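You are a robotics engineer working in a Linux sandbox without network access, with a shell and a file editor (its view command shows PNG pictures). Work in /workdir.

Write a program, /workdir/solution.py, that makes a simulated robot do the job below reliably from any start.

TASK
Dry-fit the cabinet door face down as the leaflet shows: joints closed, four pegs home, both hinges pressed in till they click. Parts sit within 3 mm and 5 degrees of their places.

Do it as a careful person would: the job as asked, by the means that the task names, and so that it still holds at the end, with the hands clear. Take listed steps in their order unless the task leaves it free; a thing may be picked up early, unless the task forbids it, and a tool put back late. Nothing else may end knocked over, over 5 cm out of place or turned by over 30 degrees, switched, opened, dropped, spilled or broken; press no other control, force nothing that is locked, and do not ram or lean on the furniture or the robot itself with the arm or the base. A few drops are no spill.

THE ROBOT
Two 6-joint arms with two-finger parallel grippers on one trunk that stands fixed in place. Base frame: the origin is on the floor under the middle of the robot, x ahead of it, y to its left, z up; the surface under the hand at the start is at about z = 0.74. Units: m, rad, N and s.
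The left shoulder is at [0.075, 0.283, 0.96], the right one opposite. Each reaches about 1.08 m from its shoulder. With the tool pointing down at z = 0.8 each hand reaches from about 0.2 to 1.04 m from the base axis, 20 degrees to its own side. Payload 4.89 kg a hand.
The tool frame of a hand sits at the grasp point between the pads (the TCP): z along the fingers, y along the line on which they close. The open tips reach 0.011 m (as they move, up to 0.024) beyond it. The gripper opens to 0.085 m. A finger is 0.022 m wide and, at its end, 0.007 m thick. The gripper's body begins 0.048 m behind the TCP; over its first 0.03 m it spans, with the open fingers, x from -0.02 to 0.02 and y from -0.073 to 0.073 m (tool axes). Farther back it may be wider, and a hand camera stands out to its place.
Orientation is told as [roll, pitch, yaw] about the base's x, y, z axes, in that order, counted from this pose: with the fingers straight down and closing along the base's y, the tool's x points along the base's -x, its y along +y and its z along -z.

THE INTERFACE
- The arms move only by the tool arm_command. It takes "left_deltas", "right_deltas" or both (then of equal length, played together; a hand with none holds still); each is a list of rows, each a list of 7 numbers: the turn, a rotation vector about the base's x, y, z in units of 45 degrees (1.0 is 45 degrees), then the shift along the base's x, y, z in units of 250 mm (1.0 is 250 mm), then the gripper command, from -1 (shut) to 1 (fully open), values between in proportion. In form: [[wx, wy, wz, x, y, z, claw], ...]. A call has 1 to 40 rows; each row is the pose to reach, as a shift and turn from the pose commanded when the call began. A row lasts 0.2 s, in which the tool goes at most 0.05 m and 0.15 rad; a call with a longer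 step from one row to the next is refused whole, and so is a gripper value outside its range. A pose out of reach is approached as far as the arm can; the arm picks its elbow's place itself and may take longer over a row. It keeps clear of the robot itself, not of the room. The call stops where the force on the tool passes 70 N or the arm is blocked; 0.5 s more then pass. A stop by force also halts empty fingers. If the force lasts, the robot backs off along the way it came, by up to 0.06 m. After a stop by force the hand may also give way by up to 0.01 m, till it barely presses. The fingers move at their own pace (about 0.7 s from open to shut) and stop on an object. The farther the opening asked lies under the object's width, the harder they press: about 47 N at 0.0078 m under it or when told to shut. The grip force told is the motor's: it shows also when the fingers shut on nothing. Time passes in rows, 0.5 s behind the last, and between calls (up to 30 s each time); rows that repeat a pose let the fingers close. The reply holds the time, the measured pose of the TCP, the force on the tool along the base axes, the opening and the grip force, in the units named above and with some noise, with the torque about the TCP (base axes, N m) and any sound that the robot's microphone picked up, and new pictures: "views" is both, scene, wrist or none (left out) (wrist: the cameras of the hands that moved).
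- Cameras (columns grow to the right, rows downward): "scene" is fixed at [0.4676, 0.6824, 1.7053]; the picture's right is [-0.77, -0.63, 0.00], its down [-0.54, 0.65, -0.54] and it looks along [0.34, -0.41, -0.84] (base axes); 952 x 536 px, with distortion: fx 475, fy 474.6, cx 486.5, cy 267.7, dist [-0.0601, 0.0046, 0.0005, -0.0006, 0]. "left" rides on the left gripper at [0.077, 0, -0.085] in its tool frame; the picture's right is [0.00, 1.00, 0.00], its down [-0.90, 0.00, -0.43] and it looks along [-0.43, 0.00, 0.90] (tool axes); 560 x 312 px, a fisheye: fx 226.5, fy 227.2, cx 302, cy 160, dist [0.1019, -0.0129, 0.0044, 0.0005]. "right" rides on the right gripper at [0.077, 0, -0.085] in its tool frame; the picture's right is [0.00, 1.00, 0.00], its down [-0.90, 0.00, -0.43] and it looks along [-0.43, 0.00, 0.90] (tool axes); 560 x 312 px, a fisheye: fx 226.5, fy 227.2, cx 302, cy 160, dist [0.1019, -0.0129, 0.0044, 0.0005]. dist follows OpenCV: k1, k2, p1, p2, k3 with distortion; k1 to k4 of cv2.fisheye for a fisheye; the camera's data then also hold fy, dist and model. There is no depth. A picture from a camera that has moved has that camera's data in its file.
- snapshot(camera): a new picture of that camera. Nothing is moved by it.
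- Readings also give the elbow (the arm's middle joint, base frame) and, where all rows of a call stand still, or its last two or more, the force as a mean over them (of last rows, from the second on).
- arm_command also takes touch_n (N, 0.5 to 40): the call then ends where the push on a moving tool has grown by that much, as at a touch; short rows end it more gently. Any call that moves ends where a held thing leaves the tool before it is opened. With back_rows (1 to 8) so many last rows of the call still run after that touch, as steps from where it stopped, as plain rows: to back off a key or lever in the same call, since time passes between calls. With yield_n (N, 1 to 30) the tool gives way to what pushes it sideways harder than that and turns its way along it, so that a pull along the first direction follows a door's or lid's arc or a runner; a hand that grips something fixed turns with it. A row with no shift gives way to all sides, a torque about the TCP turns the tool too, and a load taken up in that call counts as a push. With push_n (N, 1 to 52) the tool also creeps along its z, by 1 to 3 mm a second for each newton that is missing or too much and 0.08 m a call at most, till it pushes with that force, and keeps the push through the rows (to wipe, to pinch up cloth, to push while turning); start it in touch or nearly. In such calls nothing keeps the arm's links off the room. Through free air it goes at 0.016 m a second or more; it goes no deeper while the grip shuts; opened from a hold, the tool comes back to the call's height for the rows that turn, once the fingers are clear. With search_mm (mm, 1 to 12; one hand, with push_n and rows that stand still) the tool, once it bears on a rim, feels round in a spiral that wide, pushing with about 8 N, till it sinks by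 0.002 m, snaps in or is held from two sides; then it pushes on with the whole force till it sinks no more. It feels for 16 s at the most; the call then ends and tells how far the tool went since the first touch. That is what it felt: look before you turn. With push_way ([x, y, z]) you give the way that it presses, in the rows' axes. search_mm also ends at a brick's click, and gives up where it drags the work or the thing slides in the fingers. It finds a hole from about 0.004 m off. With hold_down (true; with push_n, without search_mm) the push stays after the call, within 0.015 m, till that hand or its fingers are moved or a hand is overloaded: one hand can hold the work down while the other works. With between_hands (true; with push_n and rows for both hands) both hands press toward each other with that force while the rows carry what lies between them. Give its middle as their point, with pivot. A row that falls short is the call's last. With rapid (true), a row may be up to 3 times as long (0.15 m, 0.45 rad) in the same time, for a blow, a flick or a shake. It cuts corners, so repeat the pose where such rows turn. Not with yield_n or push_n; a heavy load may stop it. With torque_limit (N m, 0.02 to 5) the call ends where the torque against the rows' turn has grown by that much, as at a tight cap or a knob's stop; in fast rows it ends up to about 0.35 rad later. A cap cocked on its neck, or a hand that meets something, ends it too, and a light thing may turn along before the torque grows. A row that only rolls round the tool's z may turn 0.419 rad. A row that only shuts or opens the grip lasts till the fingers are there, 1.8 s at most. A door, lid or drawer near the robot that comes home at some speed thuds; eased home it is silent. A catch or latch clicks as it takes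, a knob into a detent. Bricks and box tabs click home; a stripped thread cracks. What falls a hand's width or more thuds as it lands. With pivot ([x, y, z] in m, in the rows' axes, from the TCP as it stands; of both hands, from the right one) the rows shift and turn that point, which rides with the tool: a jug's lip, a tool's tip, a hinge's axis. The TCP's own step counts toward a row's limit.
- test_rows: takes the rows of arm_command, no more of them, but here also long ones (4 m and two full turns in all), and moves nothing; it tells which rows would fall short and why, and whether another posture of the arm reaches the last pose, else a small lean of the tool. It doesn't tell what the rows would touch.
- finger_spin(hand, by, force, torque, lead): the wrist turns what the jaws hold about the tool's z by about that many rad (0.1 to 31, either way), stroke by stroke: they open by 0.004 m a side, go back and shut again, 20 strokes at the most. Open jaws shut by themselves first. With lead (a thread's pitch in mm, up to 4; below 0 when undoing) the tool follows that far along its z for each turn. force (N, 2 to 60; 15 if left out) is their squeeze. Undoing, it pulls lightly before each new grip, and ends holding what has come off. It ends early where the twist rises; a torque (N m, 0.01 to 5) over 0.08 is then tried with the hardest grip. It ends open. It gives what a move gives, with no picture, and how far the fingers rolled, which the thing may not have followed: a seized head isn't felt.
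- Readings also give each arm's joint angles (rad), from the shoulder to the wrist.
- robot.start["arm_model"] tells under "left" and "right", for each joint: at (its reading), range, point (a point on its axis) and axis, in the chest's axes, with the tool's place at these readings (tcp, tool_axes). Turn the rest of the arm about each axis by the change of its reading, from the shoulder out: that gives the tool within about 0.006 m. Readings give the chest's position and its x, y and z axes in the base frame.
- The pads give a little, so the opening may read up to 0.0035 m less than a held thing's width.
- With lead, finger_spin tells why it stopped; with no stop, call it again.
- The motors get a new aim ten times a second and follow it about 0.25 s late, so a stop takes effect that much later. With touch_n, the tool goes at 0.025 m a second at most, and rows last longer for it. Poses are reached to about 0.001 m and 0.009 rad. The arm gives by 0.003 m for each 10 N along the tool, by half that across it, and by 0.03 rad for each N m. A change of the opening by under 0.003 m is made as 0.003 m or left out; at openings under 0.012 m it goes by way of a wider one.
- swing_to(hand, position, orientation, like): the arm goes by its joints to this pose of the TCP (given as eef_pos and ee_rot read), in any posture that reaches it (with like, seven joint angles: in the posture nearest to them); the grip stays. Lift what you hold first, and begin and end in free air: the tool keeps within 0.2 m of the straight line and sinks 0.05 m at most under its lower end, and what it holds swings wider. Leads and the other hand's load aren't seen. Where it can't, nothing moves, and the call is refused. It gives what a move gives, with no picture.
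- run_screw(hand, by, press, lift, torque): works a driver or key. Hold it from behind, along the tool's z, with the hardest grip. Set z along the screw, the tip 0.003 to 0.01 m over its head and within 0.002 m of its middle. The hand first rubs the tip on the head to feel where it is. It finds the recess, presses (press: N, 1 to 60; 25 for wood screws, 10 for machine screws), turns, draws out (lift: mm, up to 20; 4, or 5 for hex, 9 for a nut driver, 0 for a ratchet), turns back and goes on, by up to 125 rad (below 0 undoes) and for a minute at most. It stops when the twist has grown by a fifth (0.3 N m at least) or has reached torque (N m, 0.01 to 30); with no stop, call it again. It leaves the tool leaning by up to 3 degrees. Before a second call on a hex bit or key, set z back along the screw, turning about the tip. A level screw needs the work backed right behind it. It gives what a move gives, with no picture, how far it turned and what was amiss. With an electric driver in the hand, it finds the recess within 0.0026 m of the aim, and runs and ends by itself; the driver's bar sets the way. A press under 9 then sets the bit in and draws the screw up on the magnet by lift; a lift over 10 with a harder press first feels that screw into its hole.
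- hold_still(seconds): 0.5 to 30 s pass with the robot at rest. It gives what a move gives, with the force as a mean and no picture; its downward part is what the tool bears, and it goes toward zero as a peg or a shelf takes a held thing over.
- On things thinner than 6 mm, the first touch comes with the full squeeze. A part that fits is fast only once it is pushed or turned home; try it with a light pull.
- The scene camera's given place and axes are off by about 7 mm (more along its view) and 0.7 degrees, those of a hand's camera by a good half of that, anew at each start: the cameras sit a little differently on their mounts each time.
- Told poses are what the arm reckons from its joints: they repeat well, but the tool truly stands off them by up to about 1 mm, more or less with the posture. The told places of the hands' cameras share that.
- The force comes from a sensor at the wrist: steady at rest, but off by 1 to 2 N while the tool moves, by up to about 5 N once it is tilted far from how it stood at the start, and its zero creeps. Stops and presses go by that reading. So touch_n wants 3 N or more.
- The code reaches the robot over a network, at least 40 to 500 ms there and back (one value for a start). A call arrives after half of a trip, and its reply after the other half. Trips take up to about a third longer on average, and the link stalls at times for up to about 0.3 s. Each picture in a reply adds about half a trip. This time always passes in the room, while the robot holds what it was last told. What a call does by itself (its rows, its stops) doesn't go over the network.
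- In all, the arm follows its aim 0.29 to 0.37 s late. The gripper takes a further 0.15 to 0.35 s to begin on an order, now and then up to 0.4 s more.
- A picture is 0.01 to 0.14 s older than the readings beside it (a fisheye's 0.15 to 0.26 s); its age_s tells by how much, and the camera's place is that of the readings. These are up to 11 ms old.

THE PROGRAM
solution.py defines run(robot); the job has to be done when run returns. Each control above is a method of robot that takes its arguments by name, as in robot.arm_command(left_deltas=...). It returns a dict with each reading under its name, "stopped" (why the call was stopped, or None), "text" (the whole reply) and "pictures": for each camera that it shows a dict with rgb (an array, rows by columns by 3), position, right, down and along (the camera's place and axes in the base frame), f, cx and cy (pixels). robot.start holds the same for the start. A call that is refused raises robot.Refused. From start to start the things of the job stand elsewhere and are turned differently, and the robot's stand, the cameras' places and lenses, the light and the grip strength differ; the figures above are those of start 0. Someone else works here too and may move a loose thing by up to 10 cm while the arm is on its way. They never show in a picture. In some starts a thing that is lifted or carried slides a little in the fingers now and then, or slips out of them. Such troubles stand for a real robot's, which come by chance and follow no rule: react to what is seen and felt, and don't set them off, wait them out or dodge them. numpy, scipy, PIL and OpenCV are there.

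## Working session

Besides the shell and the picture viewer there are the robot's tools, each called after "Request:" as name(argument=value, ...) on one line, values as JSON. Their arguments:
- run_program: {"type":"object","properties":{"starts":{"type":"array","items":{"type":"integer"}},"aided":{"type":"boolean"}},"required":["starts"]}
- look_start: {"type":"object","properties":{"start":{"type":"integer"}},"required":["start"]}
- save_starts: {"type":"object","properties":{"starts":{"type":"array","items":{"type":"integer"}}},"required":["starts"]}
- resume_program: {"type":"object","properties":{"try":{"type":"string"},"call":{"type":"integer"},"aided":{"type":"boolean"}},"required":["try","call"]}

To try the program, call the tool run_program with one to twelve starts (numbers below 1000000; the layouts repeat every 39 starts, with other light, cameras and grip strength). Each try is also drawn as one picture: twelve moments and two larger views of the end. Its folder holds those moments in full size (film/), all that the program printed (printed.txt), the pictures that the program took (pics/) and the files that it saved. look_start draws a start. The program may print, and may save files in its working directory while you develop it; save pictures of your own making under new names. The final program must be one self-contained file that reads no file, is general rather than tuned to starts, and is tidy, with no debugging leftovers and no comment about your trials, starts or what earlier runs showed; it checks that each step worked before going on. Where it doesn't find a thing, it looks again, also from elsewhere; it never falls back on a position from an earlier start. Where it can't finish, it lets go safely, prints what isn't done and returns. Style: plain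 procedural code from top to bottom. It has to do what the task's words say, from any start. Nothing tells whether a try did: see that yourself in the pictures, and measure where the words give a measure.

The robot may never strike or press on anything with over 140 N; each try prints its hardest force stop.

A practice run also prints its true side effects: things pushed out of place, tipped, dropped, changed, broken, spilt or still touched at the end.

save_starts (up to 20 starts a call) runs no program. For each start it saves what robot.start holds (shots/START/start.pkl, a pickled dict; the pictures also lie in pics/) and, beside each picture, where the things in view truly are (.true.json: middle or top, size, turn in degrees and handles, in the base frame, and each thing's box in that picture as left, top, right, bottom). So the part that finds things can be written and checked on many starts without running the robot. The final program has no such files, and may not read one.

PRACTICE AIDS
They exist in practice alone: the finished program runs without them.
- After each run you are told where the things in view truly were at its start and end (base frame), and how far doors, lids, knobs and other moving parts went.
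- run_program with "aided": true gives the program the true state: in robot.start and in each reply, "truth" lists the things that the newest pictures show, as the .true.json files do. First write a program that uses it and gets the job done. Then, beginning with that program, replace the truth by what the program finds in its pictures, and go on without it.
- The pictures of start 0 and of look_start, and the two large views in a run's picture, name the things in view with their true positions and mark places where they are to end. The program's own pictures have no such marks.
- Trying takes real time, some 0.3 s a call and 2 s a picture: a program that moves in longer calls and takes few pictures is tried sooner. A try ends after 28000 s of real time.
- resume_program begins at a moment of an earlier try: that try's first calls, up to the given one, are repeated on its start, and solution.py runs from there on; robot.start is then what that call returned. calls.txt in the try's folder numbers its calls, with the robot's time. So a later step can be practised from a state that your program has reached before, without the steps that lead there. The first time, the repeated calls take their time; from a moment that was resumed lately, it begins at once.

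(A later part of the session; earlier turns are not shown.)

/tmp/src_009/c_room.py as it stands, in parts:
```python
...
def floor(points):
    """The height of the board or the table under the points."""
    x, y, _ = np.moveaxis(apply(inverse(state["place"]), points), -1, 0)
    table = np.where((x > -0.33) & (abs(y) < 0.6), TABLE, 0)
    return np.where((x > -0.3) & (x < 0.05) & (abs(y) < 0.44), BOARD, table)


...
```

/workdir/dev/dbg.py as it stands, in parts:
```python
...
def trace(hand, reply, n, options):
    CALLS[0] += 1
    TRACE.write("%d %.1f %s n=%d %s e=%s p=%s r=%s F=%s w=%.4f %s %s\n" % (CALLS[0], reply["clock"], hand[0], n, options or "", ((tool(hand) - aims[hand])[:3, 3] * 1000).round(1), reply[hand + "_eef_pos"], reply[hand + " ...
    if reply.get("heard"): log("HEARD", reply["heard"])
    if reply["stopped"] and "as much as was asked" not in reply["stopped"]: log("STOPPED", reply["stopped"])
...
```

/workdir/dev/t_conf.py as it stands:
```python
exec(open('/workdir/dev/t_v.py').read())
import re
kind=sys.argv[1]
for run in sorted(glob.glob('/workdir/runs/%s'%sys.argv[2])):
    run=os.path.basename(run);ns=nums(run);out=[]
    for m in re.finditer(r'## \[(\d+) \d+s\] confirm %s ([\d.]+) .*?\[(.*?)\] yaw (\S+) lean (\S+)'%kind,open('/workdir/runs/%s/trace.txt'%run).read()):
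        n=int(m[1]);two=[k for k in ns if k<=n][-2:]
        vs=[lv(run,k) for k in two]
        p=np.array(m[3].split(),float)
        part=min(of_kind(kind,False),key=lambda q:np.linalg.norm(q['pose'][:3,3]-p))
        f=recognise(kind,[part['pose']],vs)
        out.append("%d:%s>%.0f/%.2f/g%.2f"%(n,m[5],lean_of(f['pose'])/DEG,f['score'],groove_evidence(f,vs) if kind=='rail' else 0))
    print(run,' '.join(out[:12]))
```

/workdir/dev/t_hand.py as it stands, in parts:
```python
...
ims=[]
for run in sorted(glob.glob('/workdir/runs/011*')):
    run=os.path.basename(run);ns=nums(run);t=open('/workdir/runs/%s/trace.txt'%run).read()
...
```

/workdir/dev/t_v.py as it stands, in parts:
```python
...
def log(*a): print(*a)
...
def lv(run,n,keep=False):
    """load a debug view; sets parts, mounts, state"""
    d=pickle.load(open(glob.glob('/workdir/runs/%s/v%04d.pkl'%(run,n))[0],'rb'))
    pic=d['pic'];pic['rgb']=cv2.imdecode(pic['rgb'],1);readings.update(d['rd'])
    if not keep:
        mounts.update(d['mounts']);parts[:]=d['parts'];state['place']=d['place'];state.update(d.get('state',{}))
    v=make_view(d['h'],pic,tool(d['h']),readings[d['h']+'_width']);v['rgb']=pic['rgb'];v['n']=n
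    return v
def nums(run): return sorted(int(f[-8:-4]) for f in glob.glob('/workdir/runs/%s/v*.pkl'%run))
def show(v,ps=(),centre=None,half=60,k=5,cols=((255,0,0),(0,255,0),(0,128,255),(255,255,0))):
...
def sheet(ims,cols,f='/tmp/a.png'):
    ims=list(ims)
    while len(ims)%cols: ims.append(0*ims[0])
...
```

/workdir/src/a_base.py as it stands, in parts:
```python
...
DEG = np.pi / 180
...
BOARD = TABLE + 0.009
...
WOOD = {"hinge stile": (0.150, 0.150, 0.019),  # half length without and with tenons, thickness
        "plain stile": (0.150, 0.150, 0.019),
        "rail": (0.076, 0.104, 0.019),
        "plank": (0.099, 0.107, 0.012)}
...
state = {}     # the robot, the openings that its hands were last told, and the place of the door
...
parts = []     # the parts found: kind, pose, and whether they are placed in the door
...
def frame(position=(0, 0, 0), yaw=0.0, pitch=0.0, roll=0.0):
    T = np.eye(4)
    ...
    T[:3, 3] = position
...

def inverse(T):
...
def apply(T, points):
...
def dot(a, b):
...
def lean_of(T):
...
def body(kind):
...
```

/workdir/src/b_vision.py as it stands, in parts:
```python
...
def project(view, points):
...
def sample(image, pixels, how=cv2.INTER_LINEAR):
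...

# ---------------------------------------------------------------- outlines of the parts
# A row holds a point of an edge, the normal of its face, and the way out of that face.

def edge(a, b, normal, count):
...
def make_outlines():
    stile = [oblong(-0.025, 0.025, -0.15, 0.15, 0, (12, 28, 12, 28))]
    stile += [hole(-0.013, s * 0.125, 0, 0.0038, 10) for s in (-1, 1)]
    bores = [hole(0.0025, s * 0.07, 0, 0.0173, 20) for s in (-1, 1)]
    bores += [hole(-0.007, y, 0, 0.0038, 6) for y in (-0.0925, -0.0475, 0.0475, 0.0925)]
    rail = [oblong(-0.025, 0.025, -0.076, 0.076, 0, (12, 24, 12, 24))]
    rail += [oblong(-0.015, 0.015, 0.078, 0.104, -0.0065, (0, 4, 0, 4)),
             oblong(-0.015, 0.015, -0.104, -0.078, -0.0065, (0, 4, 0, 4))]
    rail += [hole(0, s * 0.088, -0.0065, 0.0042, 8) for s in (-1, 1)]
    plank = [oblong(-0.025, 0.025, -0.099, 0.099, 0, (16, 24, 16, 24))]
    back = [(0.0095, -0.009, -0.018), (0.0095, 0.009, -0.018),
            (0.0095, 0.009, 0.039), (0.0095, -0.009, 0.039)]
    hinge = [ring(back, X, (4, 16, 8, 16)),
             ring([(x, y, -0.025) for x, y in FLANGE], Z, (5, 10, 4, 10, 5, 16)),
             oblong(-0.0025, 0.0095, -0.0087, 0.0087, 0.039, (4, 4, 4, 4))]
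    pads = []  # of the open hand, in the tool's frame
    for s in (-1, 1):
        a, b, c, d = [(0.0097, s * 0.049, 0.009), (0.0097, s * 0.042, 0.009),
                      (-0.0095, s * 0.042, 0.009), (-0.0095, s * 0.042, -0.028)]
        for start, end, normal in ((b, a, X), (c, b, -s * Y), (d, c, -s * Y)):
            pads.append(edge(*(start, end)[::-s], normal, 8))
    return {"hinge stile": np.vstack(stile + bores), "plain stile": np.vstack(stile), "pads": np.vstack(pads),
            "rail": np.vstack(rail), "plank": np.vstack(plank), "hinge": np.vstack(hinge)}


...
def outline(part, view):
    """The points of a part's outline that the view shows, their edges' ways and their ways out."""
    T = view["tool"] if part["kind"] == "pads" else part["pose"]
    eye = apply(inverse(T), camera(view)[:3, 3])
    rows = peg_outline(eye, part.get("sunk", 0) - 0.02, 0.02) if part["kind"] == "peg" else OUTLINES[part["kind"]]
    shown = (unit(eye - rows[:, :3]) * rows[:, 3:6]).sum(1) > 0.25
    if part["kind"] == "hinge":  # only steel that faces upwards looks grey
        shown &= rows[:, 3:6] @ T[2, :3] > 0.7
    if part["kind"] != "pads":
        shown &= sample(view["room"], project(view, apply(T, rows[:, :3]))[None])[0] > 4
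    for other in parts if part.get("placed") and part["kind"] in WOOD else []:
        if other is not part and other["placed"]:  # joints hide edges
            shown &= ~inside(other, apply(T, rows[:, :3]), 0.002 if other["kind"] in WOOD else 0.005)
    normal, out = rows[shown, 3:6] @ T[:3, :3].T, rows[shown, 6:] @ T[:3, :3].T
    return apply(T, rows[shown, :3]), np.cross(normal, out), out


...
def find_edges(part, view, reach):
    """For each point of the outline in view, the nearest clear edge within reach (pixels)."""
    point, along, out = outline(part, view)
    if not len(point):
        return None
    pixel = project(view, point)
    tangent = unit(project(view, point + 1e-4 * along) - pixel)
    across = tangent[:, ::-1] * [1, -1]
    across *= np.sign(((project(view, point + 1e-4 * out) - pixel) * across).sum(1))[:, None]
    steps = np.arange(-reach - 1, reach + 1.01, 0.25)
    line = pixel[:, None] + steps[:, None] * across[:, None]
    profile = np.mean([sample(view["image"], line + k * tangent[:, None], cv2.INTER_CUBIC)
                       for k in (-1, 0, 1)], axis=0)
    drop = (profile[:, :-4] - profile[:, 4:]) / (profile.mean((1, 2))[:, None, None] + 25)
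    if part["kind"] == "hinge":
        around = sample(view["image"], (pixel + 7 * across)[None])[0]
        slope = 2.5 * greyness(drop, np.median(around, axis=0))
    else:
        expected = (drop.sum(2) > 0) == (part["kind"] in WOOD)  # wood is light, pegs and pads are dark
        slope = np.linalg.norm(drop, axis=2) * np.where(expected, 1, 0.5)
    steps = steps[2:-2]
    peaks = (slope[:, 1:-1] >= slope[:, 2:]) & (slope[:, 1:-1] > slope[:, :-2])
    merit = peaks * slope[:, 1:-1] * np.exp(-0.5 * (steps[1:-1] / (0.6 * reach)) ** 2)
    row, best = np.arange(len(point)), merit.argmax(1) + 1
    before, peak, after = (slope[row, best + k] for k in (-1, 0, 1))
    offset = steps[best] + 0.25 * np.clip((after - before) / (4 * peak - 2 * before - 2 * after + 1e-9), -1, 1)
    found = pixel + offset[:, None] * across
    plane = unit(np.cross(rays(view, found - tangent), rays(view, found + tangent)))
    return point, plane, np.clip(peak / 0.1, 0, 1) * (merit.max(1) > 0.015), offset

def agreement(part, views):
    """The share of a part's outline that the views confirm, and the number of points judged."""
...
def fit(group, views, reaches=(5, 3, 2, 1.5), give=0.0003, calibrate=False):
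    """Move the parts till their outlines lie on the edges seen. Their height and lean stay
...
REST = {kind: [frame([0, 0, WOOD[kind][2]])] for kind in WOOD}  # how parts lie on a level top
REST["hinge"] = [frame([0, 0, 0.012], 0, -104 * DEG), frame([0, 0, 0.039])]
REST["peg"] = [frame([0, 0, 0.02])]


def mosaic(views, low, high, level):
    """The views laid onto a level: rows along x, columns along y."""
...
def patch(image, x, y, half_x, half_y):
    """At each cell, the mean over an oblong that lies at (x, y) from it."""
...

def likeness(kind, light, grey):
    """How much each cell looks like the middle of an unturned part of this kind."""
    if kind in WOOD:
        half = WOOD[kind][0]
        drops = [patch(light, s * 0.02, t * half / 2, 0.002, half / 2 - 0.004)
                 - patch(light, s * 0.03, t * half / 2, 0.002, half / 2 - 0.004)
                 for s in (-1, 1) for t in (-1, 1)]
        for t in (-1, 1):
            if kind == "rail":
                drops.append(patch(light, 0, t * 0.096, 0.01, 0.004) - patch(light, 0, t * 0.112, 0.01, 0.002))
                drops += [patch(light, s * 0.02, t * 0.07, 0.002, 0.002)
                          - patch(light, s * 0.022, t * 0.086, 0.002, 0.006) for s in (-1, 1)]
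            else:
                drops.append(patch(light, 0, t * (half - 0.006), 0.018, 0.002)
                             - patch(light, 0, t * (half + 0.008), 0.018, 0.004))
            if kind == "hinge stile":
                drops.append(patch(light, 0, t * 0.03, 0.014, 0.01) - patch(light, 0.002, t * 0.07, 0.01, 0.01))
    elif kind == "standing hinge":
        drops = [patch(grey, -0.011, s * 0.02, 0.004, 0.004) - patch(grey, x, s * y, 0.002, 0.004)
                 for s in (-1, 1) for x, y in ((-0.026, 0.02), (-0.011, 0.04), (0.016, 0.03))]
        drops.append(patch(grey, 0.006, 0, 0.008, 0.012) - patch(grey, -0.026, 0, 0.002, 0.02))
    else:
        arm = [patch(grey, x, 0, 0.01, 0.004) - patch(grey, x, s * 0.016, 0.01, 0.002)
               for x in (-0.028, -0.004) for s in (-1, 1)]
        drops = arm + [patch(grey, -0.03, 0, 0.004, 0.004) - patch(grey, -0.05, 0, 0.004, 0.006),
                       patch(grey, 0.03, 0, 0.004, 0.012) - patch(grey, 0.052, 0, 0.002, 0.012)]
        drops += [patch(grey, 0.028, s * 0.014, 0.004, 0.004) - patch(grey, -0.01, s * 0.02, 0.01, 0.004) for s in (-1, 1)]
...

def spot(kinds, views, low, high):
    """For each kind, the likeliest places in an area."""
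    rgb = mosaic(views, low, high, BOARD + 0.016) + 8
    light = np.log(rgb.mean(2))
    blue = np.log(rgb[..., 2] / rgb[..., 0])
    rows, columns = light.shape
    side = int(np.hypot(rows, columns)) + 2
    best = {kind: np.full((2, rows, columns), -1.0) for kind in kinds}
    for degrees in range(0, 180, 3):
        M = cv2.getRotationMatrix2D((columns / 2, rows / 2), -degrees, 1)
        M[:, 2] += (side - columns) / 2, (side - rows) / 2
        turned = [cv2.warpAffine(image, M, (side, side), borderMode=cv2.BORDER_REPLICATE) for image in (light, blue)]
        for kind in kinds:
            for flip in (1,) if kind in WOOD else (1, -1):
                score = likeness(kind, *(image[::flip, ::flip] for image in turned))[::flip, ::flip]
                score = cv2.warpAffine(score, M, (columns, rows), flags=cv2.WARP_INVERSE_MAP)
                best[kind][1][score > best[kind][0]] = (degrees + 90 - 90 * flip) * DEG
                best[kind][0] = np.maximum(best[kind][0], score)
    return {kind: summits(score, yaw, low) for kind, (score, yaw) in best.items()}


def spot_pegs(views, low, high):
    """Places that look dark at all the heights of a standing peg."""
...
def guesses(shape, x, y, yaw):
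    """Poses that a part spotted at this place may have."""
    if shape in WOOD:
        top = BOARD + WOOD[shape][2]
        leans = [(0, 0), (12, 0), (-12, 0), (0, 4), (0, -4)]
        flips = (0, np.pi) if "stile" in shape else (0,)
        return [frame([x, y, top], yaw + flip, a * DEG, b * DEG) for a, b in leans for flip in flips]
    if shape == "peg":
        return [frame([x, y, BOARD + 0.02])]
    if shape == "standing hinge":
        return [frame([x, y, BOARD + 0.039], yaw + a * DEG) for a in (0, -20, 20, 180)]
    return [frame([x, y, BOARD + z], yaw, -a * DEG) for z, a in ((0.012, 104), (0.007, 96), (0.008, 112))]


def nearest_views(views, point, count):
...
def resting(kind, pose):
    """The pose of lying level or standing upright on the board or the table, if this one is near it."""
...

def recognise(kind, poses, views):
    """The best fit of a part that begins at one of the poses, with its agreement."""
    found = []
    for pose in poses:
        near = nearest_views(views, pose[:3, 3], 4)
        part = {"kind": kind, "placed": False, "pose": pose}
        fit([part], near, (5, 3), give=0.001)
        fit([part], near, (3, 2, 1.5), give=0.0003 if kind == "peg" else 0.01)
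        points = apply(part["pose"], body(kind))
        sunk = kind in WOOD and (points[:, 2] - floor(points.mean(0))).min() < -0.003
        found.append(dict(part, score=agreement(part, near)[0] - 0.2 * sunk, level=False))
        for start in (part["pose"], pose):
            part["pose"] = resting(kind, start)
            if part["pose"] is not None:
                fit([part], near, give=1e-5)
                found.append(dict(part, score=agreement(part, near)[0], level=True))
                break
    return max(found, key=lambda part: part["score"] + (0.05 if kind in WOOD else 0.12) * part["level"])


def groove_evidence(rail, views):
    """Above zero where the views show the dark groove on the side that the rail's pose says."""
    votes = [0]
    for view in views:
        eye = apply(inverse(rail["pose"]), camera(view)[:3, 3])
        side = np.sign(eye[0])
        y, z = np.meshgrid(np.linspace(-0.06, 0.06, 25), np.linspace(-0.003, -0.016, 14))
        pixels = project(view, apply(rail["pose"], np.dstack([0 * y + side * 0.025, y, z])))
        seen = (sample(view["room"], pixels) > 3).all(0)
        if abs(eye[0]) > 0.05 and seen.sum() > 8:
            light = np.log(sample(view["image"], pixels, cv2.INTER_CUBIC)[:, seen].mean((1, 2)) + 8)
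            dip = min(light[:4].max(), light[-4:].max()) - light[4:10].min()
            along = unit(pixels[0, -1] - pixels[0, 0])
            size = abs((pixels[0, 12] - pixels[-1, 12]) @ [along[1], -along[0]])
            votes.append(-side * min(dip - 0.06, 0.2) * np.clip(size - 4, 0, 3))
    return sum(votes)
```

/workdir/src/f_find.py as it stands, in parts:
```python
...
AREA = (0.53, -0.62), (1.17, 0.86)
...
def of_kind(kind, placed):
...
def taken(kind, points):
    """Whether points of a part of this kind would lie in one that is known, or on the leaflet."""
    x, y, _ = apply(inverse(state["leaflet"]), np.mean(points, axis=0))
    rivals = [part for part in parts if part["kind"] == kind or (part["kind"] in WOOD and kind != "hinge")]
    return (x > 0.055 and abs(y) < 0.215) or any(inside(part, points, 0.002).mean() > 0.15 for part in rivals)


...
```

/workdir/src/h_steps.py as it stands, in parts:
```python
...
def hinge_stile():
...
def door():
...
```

View /tmp/a.png

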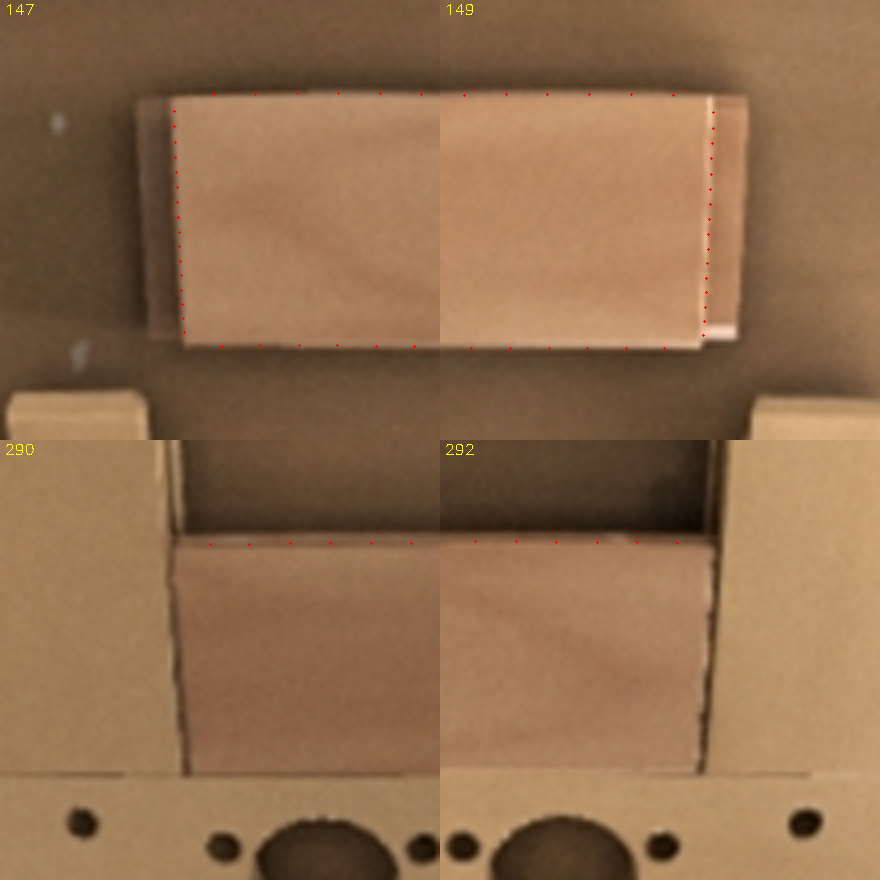

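```bash
cd /workdir; cp -r src /tmp/src_011; python3 - <<'E'
s=open('src/b_vision.py').read()
s=s.replace('''    """The points of a part's outline that the view shows, their edges' ways and their ways out."""''','''    """The points of a part's outline that the view shows, their edges' ways, their ways out,
    and, where the flank under them shows as well, the points at its foot."""''')
s=s.replace('''    normal, out = rows[shown, 3:6] @ T[:3, :3].T, rows[shown, 6:] @ T[:3, :3].T
    return apply(T, rows[shown, :3]), np.cross(normal, out), out
''','''    point, normal, out = np.hsplit(rows[shown], 3)
    foot = point.copy()
    if part["kind"] in WOOD:
        rim = (abs(point[:, 0]) > 0.0249) | (abs(point[:, 1]) > 0.149)
        foot[rim & (dot(eye - point, out) > 0), 2] = -WOOD[part["kind"]][2]
    return apply(T, point), np.cross(normal, out) @ T[:3, :3].T, out @ T[:3, :3].T, apply(T, foot)
''')
s=s.replace('''    point, along, out = outline(part, view)''','''    point, along, out, foot = outline(part, view)''')
s=s.replace('''    line = pixel[:, None] + steps[:, None] * across[:, None]
    profile = np.mean([sample(view["image"], line + k * tangent[:, None], cv2.INTER_CUBIC)
                       for k in (-1, 0, 1)], axis=0)
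''','''    line = np.vstack([pixel, project(view, foot)])[:, None] + steps[:, None] * np.tile(across, (2, 1))[:, None]
    profile = np.mean([sample(view["image"], line + k * np.tile(tangent, (2, 1))[:, None], cv2.INTER_CUBIC)
                       for k in (-1, 0, 1)], axis=0)
''')
s=s.replace('''    steps = steps[2:-2]
''','''    steps, slope = steps[2:-2], np.mean(np.vsplit(slope, 2), axis=0)
''')
open('src/b_vision.py','w').write(s)
E
cat > dev/t_gap.py <<'E'
exec(open('/workdir/dev/t_v.py').read())
import re
for run in sorted(glob.glob('/workdir/runs/011*')):
    run=os.path.basename(run);ns=nums(run);t=open('/workdir/runs/%s/trace.txt'%run).read();out=[]
    for m in re.finditer(r'## \[(\d+) \d+s\] gap (plank|rail|plain stile) \[\[(.*?)\]',t):
        n=int(m[1]);vs=[lv(run,k) for k in [k for k in ns if k<=n][-(3 if m[2]=='plain stile' else 2):]]
        part=[p for p in of_kind(m[2],True) if not p['home']][0];hs=hinge_stile()
        fit([hs],vs,(4,3,2,1.5),give=1e-5);fit([part],vs,(4,3,2,1.5),give=1e-5)
        ends=[(0,s*WOOD[m[2]][0],0) for s in(-1,1)]
        g=apply(part['place'],ends)-apply(inverse(door())@part['pose'],ends)
        out.append('%s(%s>%.1f,%.1f|%.2f)'%(m[2][:5],m[3].replace(' ',''),*g[:,0]*1000,agreement(part,vs)[0]))
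    print(run[-2:],*out)
E
python3 dev/t_gap.py;  python3 dev/t_conf.py rail '011_start4[056]' | cut -c1-300; python3 dev/t_conf.py plank '011_start4[46]'
```

```text
39 rail(-0.0,-0.0>-0.0,-0.0|0.96) rail(-0.4,-0.4>-0.4,-0.4|0.95) plank(-0.3,-0.3>-0.3,-0.3|0.98) plank(-0.3,0.1>-0.2,0.1|0.98) plank(-0.6,-0.4>-0.6,-0.4|0.96) plain(-0.6,-0.8>-0.6,-0.8|0.99)
40
42 rail(-0.3,-0.3>-0.3,-0.3|0.96) rail(-0.3,-0.3>-0.3,-0.3|0.98) plank(-0.3,-0.4>-0.3,-0.2|0.98) plank(-0.3,-0.3>-0.0,-0.0|0.98) plank(-0.3,0.0>-0.5,-0.1|0.96) plain(-0.2,-0.3>-0.1,-0.3|0.99)
43 rail(-0.6,-0.6>-0.6,-0.6|0.96) rail(0.7,0.7>0.7,0.7|0.99) plank(-0.2,-0.3>-0.1,-0.2|0.98) plank(-0.2,-0.1>-0.2,-0.1|0.98) plank(-0.0,-0.1>-0.1,-0.2|0.96) plain(-0.5,-0.4>-0.5,-0.4|0.99)
44 rail(-0.7,-0.7>-0.6,-0.6|0.95) rail(-0.6,-0.6>-0.6,-0.6|0.99) plank(2.5,-0.8>-0.4,-0.3|0.98) plank(1.9,2.0>-0.4,-0.2|0.98) plank(2.0,2.0>-0.4,0.0|0.98) plank(2.0,1.9>-0.3,-0.0|0.98) plank(-0.0,0.1>-0.6,-0.8|0.98) plank(2.0,2.4>-0.4,0.0|0.99) plank(-0.4,0.3>-0.5,0.0|0.98) plank(-0.5,0.1>0.2,-0.1|0.96) plain(-0.4,-0.3>-0.3,-0.3|0.99)
45
46 rail(0.6,0.6>0.6,0.6|0.95) rail(0.4,0.4>0.4,0.4|0.99) plank(0.3,0.1>0.2,0.2|0.98) plank(0.3,0.3>0.5,0.4|0.98) plank(0.4,0.4>0.5,0.4|0.96) plain(0.2,0.3>0.2,0.4|0.99)
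47 rail(-0.3,-0.3>-0.3,-0.3|0.97) rail(-0.4,-0.4>-0.4,-0.4|0.98) plank(-0.4,0.0>-0.3,0.0|0.98) plank(-0.2,-0.2>-0.1,-0.2|0.98) plank(-0.2,-0.2>-0.2,-0.2|0.97) plain(0.2,-0.1>0.3,-0.2|0.99)
48 rail(-0.4,-0.4>-0.4,-0.4|0.93) rail(-0.4,-0.4>-0.4,-0.4|0.98) plank(1.9,2.1>-0.8,-0.3|0.98) plank(2.0,2.0>-0.6,-0.4|0.98) plank(-0.1,-0.0>-0.3,-0.1|0.98) plank(-0.5,0.2>-0.5,0.1|0.98) plank(0.1,0.0>-0.3,-0.0|0.96) plain(-0.4,-0.6>-0.3,-0.5|0.99)
49 rail(-0.2,-0.2>-0.2,-0.2|0.96) rail(0.1,0.1>0.1,0.1|0.98) plank(-0.4,-0.2>-0.5,-0.2|0.98) plank(-0.4,-0.3>-0.4,-0.3|0.98) plank(0.2,-0.0>0.5,0.1|0.98) plain(-0.2,-0.2>-0.2,-0.2|0.99)
50 rail(-0.2,-0.2>-0.2,-0.2|0.94) rail(-0.3,-0.3>-0.3,-0.3|0.99) plank(2.4,2.5>-0.1,-0.0|0.98) plank(2.3,2.4>-0.2,0.1|0.98) plank(-0.4,-0.0>-0.1,0.1|0.98) plank(-0.0,-0.1>-0.1,0.0|0.98) plank(0.2,-0.6>-0.4,-0.3|0.96) plain(-0.3,-0.0>-0.3,-0.0|0.99)
51
011_start40 53:0.0>0/0.99/g0.16 67:6.5>0/0.97/g0.48 72:0.0>0/0.96/g-0.08 77:0.0>0/0.98/g0.54 90:6.7>0/0.97/g0.47 95:0.0>0/0.99/g-0.06 100:0.0>0/0.98/g0.55 113:6.4>0/0.97/g0.47 145:0.0>0/0.97/g0.56 158:6.5>0/0.97/g0.48 163:0.0>0/0.97/g-0.08 168:0.0>0/0.98/g0.56
011_start45 78:0.0>0/0.96/g0.15 91:6.8>0/0.97/g0.46 123:6.4>0/0.97/g0.60 128:0.0>0/0.98/g-0.08 133:0.0>0/0.97/g0.53 146:6.7>0/0.97/g0.46 178:6.5>0/0.97/g0.60 183:0.0>0/0.99/g-0.08 188:0.0>0/0.97/g0.54 201:6.5>0/0.97/g0.46 206:0.0>0/0.98/g-0.08 211:0.0>0/0.97/g0.53
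011_start46 53:0.0>0/0.99/g0.16 67:5.7>0/0.97/g0.36 72:0.0>0/0.99/g-0.05 86:0.0>0/0.96/g-0.11 91:0.0>0/0.99/g0.43 105:6.2>0/0.96/g0.36 193:0.0>0/0.96/g0.42 206:6.0>0/0.96/g0.34 302:4.8>0/0.96/g0.41 316:5.9>0/0.96/g0.34 380:4.4>0/0.98/g0.49 394:0.0>0/0.99/g0.43
011_start44 136:0.0>0/0.98/g0.00 149:0.9>1/0.98/g0.00 237:0.5>0/0.92/g0.00 251:0.6>1/0.99/g0.00 337:0.0>0/0.99/g0.00 350:1.0>1/0.99/g0.00 383:3.9>4/0.97/g0.00 396:0.0>0/0.96/g0.00
011_start46 363:0.0>0/0.99/g0.00 415:0.8>1/0.99/g0.00 428:0.0>0/0.97/g0.00 454:0.0>0/0.99/g0.00 467:0.0>0/0.98/g0.00 487:0.0>0/0.95/g0.00 513:0.0>0/0.99/g0.00 526:0.0>0/0.95/g0.00
```

```bash
cd /workdir; python3 - <<'E'
s=open('src/b_vision.py').read()
s=s.replace('''REST["peg"] = [frame([0, 0, 0.02])]
''','''REST["peg"] = [frame([0, 0, 0.004], 0, -90 * DEG), frame([0, 0, 0.02])]
HOLDER_DEPTH = 0.013
''')
s=s.replace('''    elif kind == "standing hinge":
''','''    elif kind == "lying peg":
        dark = -light - 2 * grey
        drops = [patch(dark, x, 0, 0.006, 0.002) - patch(dark, x, s * 0.008, 0.006, 0)
                 for x in (-0.01, 0.01) for s in (-1, 1)]
        drops += [patch(dark, s * 0.014, 0, 0.002, 0.002) - patch(dark, s * 0.028, 0, 0.002, 0.002) for s in (-1, 1)]
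    elif kind == "standing hinge":
''')
s=s.replace('''def spot(kinds, views, low, high):
    """For each kind, the likeliest places in an area."""
    rgb = mosaic(views, low, high, BOARD + 0.016) + 8''','''def spot(kinds, views, low, high, level=BOARD + 0.016):
    """For each kind, the likeliest places in an area."""
    rgb = mosaic(views, low, high, level) + 8''')
s=s.replace('''    if shape == "peg":
        return [frame([x, y, BOARD + 0.02])]
''','''    if shape == "peg":
        return [frame([x, y, BOARD + 0.02])]
    if shape == "lying peg":  # on the board or the table, or on the door
        return [frame([x, y, z], yaw) @ REST["peg"][0] for z in (floor(np.array([x, y, 0])), BOARD + 0.019)]
''')
a=s.index('def recognise'); b=s.index('def groove_evidence')
s=s[:a]+'''def recognise(kind, poses, views):
    """The best fit of a part that begins at one of the poses, with its agreement."""
    found = []
    for pose in poses:
        near = nearest_views(views, pose[:3, 3], 4)
        part = {"kind": kind, "placed": False, "pose": pose}
        if kind == "peg":
            tries = [dict(part, sunk=sunk) for sunk in (0, HOLDER_DEPTH) if not sunk or lean_of(pose) < 1]
        else:
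            fit([part], near, (5, 3), give=0.001)
            fit([part], near, (3, 2, 1.5), give=0.01)
            level = resting(kind, part["pose"])
            if level is None:
                points = apply(part["pose"], body(kind))
                buried = kind in WOOD and (points[:, 2] - floor(points.mean(0))).min() < -0.003
                found.append(dict(part, score=agreement(part, near)[0] - 0.2 * buried, level=False))
                level = resting(kind, pose)
            tries = [] if level is None else [dict(part, pose=level)]
        for part in tries:
            fit([part], near, give=1e-5)
            found.append(dict(part, score=agreement(part, near)[0], level=True))
    return max(found, key=lambda part: part["score"] + (0.05 if kind in WOOD else 0.12) * part["level"])


'''+s[b:]
open('src/b_vision.py','w').write(s)
E
cat > dev/t_pegs.py <<'E'
exec(open('/workdir/dev/t_v.py').read())
import re,time
for run in sorted(glob.glob('/workdir/runs/%s'%sys.argv[1])):
    run=os.path.basename(run);ns=nums(run);t=open('/workdir/runs/%s/trace.txt'%run).read()
    ms=list(re.finditer(r'## \[(\d+) \d+s\] candidates peg',t))
    for m in [ms[0]]+ms[len(ms)//2:][:1]+ms[-1:]*(len(ms)>2):
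        n=int(m[1]);k=[k for k in ns if k<=n]
        k=k[:12] if m is ms[0] else k[-12:]
        if m is ms[0]:
            lv(run,[j for j in ns if j>n][0]);vs=[lv(run,j,True) for j in k]
        else: vs=[lv(run,j) for j in k]
        parts[:]=[p for p in parts if p['kind']!='peg' or p['placed']]
        t0=time.time()
        pl={'peg':spot_pegs(vs,*apply(state["place"], [(-0.3, -0.44, 0), (0.04, 0.44, 0)])[:, :2]),'lying peg':spot(['lying peg'],vs,*AREA,BOARD+0.004)['lying peg']}
        for shape in pl:
            free=[p for p in pl[shape] if not taken('peg',[(*p[:2],BOARD+0.023)])][:25]
            f=[dict(recognise('peg',guesses(shape,*p),vs),rank=i) for i,p in enumerate(free)];f.sort(key=lambda p:-p['score'])
            f=[p for p in f if not taken('peg',apply(p['pose'],body('peg')*.6))]
            print(run[-2:],n,shape[:3],len(of_kind('peg',True)),' '.join('%.2f#%d%s(%d,%d)'%(p['score'],p['rank'],'s'*(p['sunk']>0),*apply(inverse(state['place']),p['pose'][:3,3])[:2]*1000) for p in f[:6 if shape=='peg' else 3]))
E
sed -i 's/inside(part, points, 0.002).mean() > 0.15/inside(part, points, 0.001).mean() > 0.15/' src/f_find.py; python3 dev/t_pegs.py '011_start4[279]'; python3 dev/t_pegs.py '011_start39'
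```

```text
42 48 peg 0 0.92#21s(0,-280) 0.87#14s(0,-319) 0.84#20s(0,-239) 0.83#10s(0,-199) 0.60#3s(-167,-326) 0.59#18(-212,-354)
42 48 lyi 0 0.77#19(-302,413) 0.68#17(-302,-392) 0.66#21(-302,354)
42 525 peg 1 0.94#5s(0,-280) 0.82#3s(0,-320) 0.62#4s(11,-155) 0.55#1s(-4,-178) 0.53#14(-232,-99) 0.53#24s(-29,-214)
42 525 lyi 1 0.74#6(-301,413) 0.73#10(-14,-314) 0.73#13(-302,262)
42 649 peg 1 0.86#6s(0,-319) 0.85#3s(0,-279) 0.55#0(-2,-179) 0.52#7(-232,-10) 0.50#4s(7,-157) 0.50#20(-9,375)
42 649 lyi 1 0.79#16(-302,412) 0.71#10(15,-181) 0.70#9(15,-181)
47 48 peg 0 0.91#6s(0,-280) 0.89#3s(0,-200) 0.88#5s(0,-320) 0.86#2s(0,-240) 0.59#12(-9,-179) 0.58#15s(-6,-157)
47 48 lyi 0 0.76#22(-302,-403) 0.70#24(-301,199) 0.66#21(-303,-246)
47 656 peg 2 0.87#5s(0,-320) 0.57#19s(-26,437) 0.55#6s(-124,273) 0.55#9s(-10,-178) 0.53#24s(-30,-231) 0.51#14s(-238,10)
47 656 lyi 2 0.84#11(-301,411) 0.74#16(-301,262) 0.66#7(-14,-316)
47 853 peg 3 0.57#3s(-127,274) 0.54#21s(4,416) 0.53#16(-238,-50) 0.51#17s(-25,-199) 0.51#12s(-241,97) 0.50#23s(-25,-243)
47 853 lyi 3 0.66#7(-301,416) 0.66#19(-302,-399) 0.65#16(-301,366)
49 48 peg 0 0.90#7s(1,-279) 0.89#11s(1,-239) 0.85#19s(1,-199) 0.82#5s(2,-319) 0.62#6(-302,-121) 0.61#17s(-244,-281)
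49 48 lyi 0 0.71#6(-302,416) 0.70#20(-301,-400) 0.69#22(-302,360)
49 380 peg 1 0.91#1s(2,-279) 0.84#0s(2,-319) 0.80#12s(2,-199) 0.72#16s(-302,338) 0.68#24s(-302,-112) 0.66#20(-302,319)
49 380 lyi 1 0.75#4(-302,412) 0.73#13(-302,264) 0.73#15(-301,-395)
49 416 peg 1 0.93#1s(1,-279) 0.85#0s(2,-319) 0.82#6s(1,-199) 0.74#14s(-302,384) 0.74#19(-302,366) 0.68#20s(-302,411)
49 416 lyi 1 0.78#8(-302,414) 0.73#16(-302,382) 0.72#21(-302,261)
39 48 peg 0 0.88#1s(0,-240) 0.85#0s(0,-280) 0.84#5s(0,-320) 0.81#4s(0,-200) 0.63#8(-303,-102) 0.60#9(-284,-148)
39 48 lyi 0 0.75#24(-14,-315) 0.75#9(23,464) 0.73#21(-302,373)
39 515 peg 2 0.91#3s(0,-279) 0.83#5s(0,-320) 0.61#7s(-239,21) 0.58#8s(-235,-112) 0.57#1s(-5,310) 0.54#10s(-240,80)
39 515 lyi 2 0.81#6(-301,415) 0.75#2(27,465) 0.69#18(-302,261)
39 656 peg 2 0.88#2s(1,-280) 0.87#8s(0,-320) 0.59#6s(-238,25) 0.59#1(-4,311) 0.57#7s(-239,48) 0.56#9s(-236,-59)
39 656 lyi 2 0.79#7(-302,411) 0.73#21(-302,353) 0.70#18(-302,375)
```

```bash
cd /workdir; cat > /tmp/t.py <<'E'
exec(open('/workdir/dev/t_v.py').read())
ims=[]
for run,a,p in (('011_start47',515,(0.753,-0.169,0.753)),('011_start42',499,(0.918,-0.045,0.753))):
    ns=[n for n in nums(run) if n>a][:12]
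    vs=[lv(run,n) for n in ns];p=np.array(p)
    near=nearest_views(vs,p,4)
    best=max((recognise('peg',[frame([p[0]+dx,p[1]+dy,BOARD],a*DEG)@REST['peg'][0]],vs) for a in range(0,180,30) for dx in(-.004,.004) for dy in (-.004,.004)),key=lambda f:f['score'])
    print(best['score'],best['pose'][:3,3],best['pose'][:3,2])
    ims+=[show(v,[best],p,25,6) for v in near]
    v=near[0];c=best['pose']
    for dy in (-0.012,-0.008,-.004,0,.004,0.008,0.012): print(dy,sample(v['image'],project(v,apply(c,[[0.0,dy,z] for z in np.linspace(-.015,.015,9)]))[None])[0].mean(0).round())
sheet(ims,4)
E
python3 /tmp/t.py
```

```text
0.7992201770565152 [ 0.7525 -0.1691  0.753 ] [ 0.9078 -0.4193 -0.    ]
-0.012 [116.  93.  64.]
-0.008 [105.  84.  59.]
-0.004 [104.  80.  59.]
0 [98. 71. 51.]
0.004 [95. 73. 51.]
0.008 [104.  84.  59.]
0.012 [117.  95.  66.]
0.6091175501984832 [ 0.9157 -0.0508  0.753 ] [ 0.8392 -0.5439 -0.    ]
-0.012 [73. 51. 33.]
-0.008 [84. 60. 43.]
-0.004 [79. 54. 38.]
0 [68. 47. 29.]
0.004 [99. 76. 50.]
0.008 [139. 108.  74.]
0.012 [175. 138.  96.]
```

View /tmp/a.png

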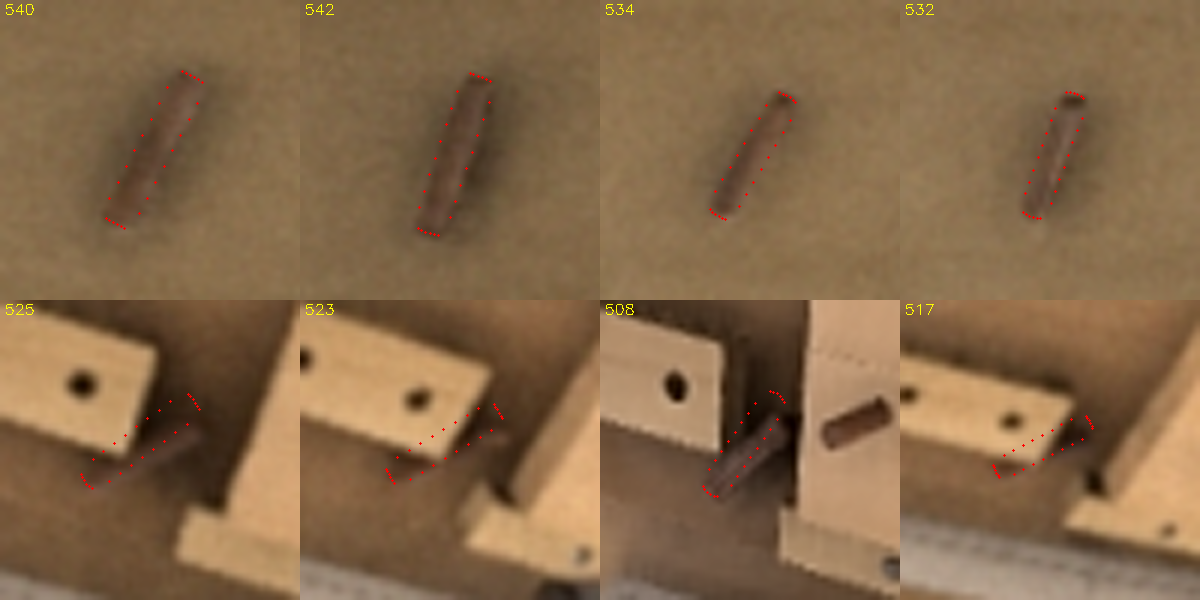

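```bash
cd /workdir; cat > /tmp/t.py <<'E'
exec(open('/workdir/dev/t_v.py').read())
ims=[]
for run,a in (('011_start42',499),('011_start47',515)):
    ns=[n for n in nums(run) if n>a][:12]
    vs=[lv(run,n) for n in ns]
    m=np.log(mosaic(vs,(0.55,-0.6),(1.0,0.8),BOARD+0.004)+8)
    p=m[...,0]+m[...,2]-2*m[...,1];p-=np.median(p)
    ims.append(cv2.resize(np.dstack([np.clip(100+p*700,0,255)]*3).astype(np.uint8)[::-1,::-1],None,fx=2,fy=2,interpolation=cv2.INTER_NEAREST))
sheet(ims,1)
E
python3 /tmp/t.py
```

```text
(no output)
```

View /tmp/a.png

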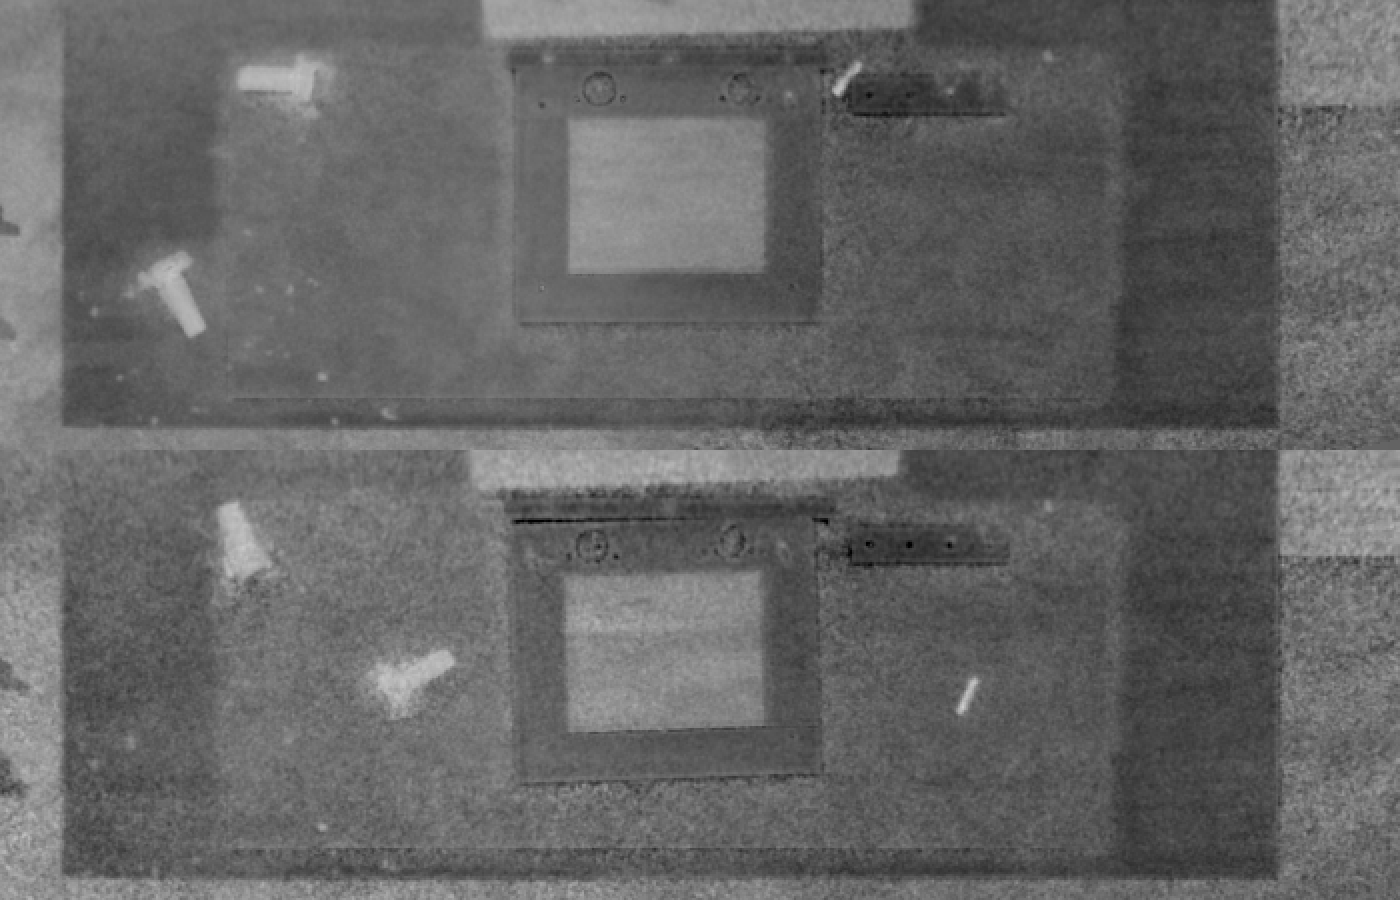

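```bash
cd /workdir; python3 - <<'E'
s=open('src/b_vision.py').read()
s=s.replace('''        dark = -light - 2 * grey
        drops = [patch(dark, x, 0, 0.006, 0.002) - patch(dark, x, s * 0.008, 0.006, 0)
                 for x in (-0.01, 0.01) for s in (-1, 1)]
        drops += [patch(dark, s * 0.014, 0, 0.002, 0.002) - patch(dark, s * 0.028, 0, 0.002, 0.002) for s in (-1, 1)]
''','''        drops = [patch(tint, x, 0, 0.006, 0.002) - patch(tint, x, s * 0.01, 0.006, 0.002)
                 for x in (-0.01, 0.01) for s in (-1, 1)]
        drops += [patch(tint, s * 0.014, 0, 0.002, 0.002) - patch(tint, s * 0.026, 0, 0.002, 0.002) for s in (-1, 1)]
''')
s=s.replace('def likeness(kind, light, grey):','def likeness(kind, light, grey, tint):')
s=s.replace('''    light = np.log(rgb.mean(2))
    blue = np.log(rgb[..., 2] / rgb[..., 0])
    rows, columns = light.shape
''','''    images = np.log(rgb.mean(2)), np.log(rgb[..., 2] / rgb[..., 0]), peg_tint(rgb)
    rows, columns, _ = rgb.shape
''')
s=s.replace('''        turned = [cv2.warpAffine(image, M, (side, side), borderMode=cv2.BORDER_REPLICATE) for image in (light, blue)]''','''        askew = [cv2.warpAffine(image, M, (side, side), borderMode=cv2.BORDER_REPLICATE) for image in images]''')
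s=s.replace('for flip in (1,) if kind in WOOD else (1, -1):','for flip in (1, -1) if "hinge" in kind and kind not in WOOD else (1,):').replace('for image in turned))','for image in askew))')
s=s.replace('''

# ---------------------------------------------------------------- outlines of the parts''','''

def peg_tint(rgb):
    """How much more purple, and darker, a colour is; a lying peg stands out in it, even in shade."""
    return np.log(np.maximum(rgb, 0) + 8) @ np.float32([1.9, -4.1, 1.9])


# ---------------------------------------------------------------- outlines of the parts''')
s=s.replace('''    else:
        expected = (drop.sum(2)''','''    elif part["kind"] == "peg" and lean_of(part["pose"]) > 1:
        slope = peg_tint(profile[:, :-4]) - peg_tint(profile[:, 4:])
    else:
        expected = (drop.sum(2)''')
open('src/b_vision.py','w').write(s)
E
python3 dev/t_pegs.py '011_start4[279]' | grep lyi; python3 dev/t_pegs.py '011_start5[01]'
```

```text
42 48 lyi 0 0.64#20(200,-695) 0.53#0(-168,-329) 0.49#1(-201,-333)
42 525 lyi 1 0.75#0(20,-177) 0.51#4(-184,500) 0.42#9(201,-702)
42 649 lyi 1 0.67#0(19,-178) 0.52#7(201,-714) 0.49#6(-185,500)
47 48 lyi 0 0.63#0(-35,132) 0.57#1(-53,134) 0.50#13(-34,58)
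47 656 lyi 2 0.78#0(-146,-298) 0.52#14(-332,-508) 0.47#8(-20,-248)
47 853 lyi 3 0.85#0(-147,-298) 0.45#6(-19,-211) 0.44#18(-19,-255)
49 48 lyi 0 0.53#2(-123,182) 0.48#3(-123,183) 0.46#7(-132,146)
49 380 lyi 1 0.48#2(-215,499) 0.45#6(10,246) 0.37#18(-18,-227)
49 416 lyi 1 0.50#9(-218,502) 0.44#11(10,-156) 0.43#6(203,-700)
50 48 peg 0 0.97#3s(0,-279) 0.88#24s(0,-199) 0.86#14s(0,-239) 0.85#4s(0,-319) 0.62#7(-248,-320) 0.62#10s(-118,-241)
50 48 lyi 0 0.51#15(-96,-203) 0.46#10(-113,-245) 0.44#14(-221,-344)
50 443 peg 1 0.92#3s(0,-279) 0.91#1s(0,-319) 0.89#9s(0,-199) 0.56#6s(6,-156) 0.56#0(-8,242) 0.51#13s(5,218)
50 443 lyi 1 0.47#12(-91,-158) 0.47#8(-304,349) 0.43#7(-304,348)
50 479 peg 1 0.92#0s(0,-319) 0.89#4s(0,-279) 0.84#11s(0,-199) 0.70#12s(-11,-178) 0.58#24(3,217) 0.57#18s(-234,62)
50 479 lyi 1 0.49#19(2,-167) 0.49#7(3,234) 0.48#20(2,-167)
51 48 peg 0 0.88#7s(0,-199) 0.87#19s(0,-320) 0.81#22s(0,-279) 0.66#3s(-247,-281) 0.55#8s(-264,-205) 0.52#21s(-273,124)
51 48 lyi 0 0.40#1(4,61) 0.37#3(3,-62) 0.36#2(-246,-448)
51 220 peg 0 0.88#16s(0,-320) 0.87#14s(0,-199) 0.86#5s(0,-280) 0.83#4s(0,-239) 0.52#7s(-36,126) 0.51#17(-227,-145)
51 220 lyi 0 0.46#0(-36,-124) 0.39#6(198,-738) 0.39#7(199,-699)
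51 435 peg 0 0.85#21s(0,-320) 0.83#17s(0,-280) 0.79#9s(0,-240) 0.76#13s(0,-200) 0.54#22(-83,-278) 0.52#14(-78,95)
51 435 lyi 0 0.43#1(-29,-123) 0.43#16(199,-736) 0.42#12(200,-714)
```

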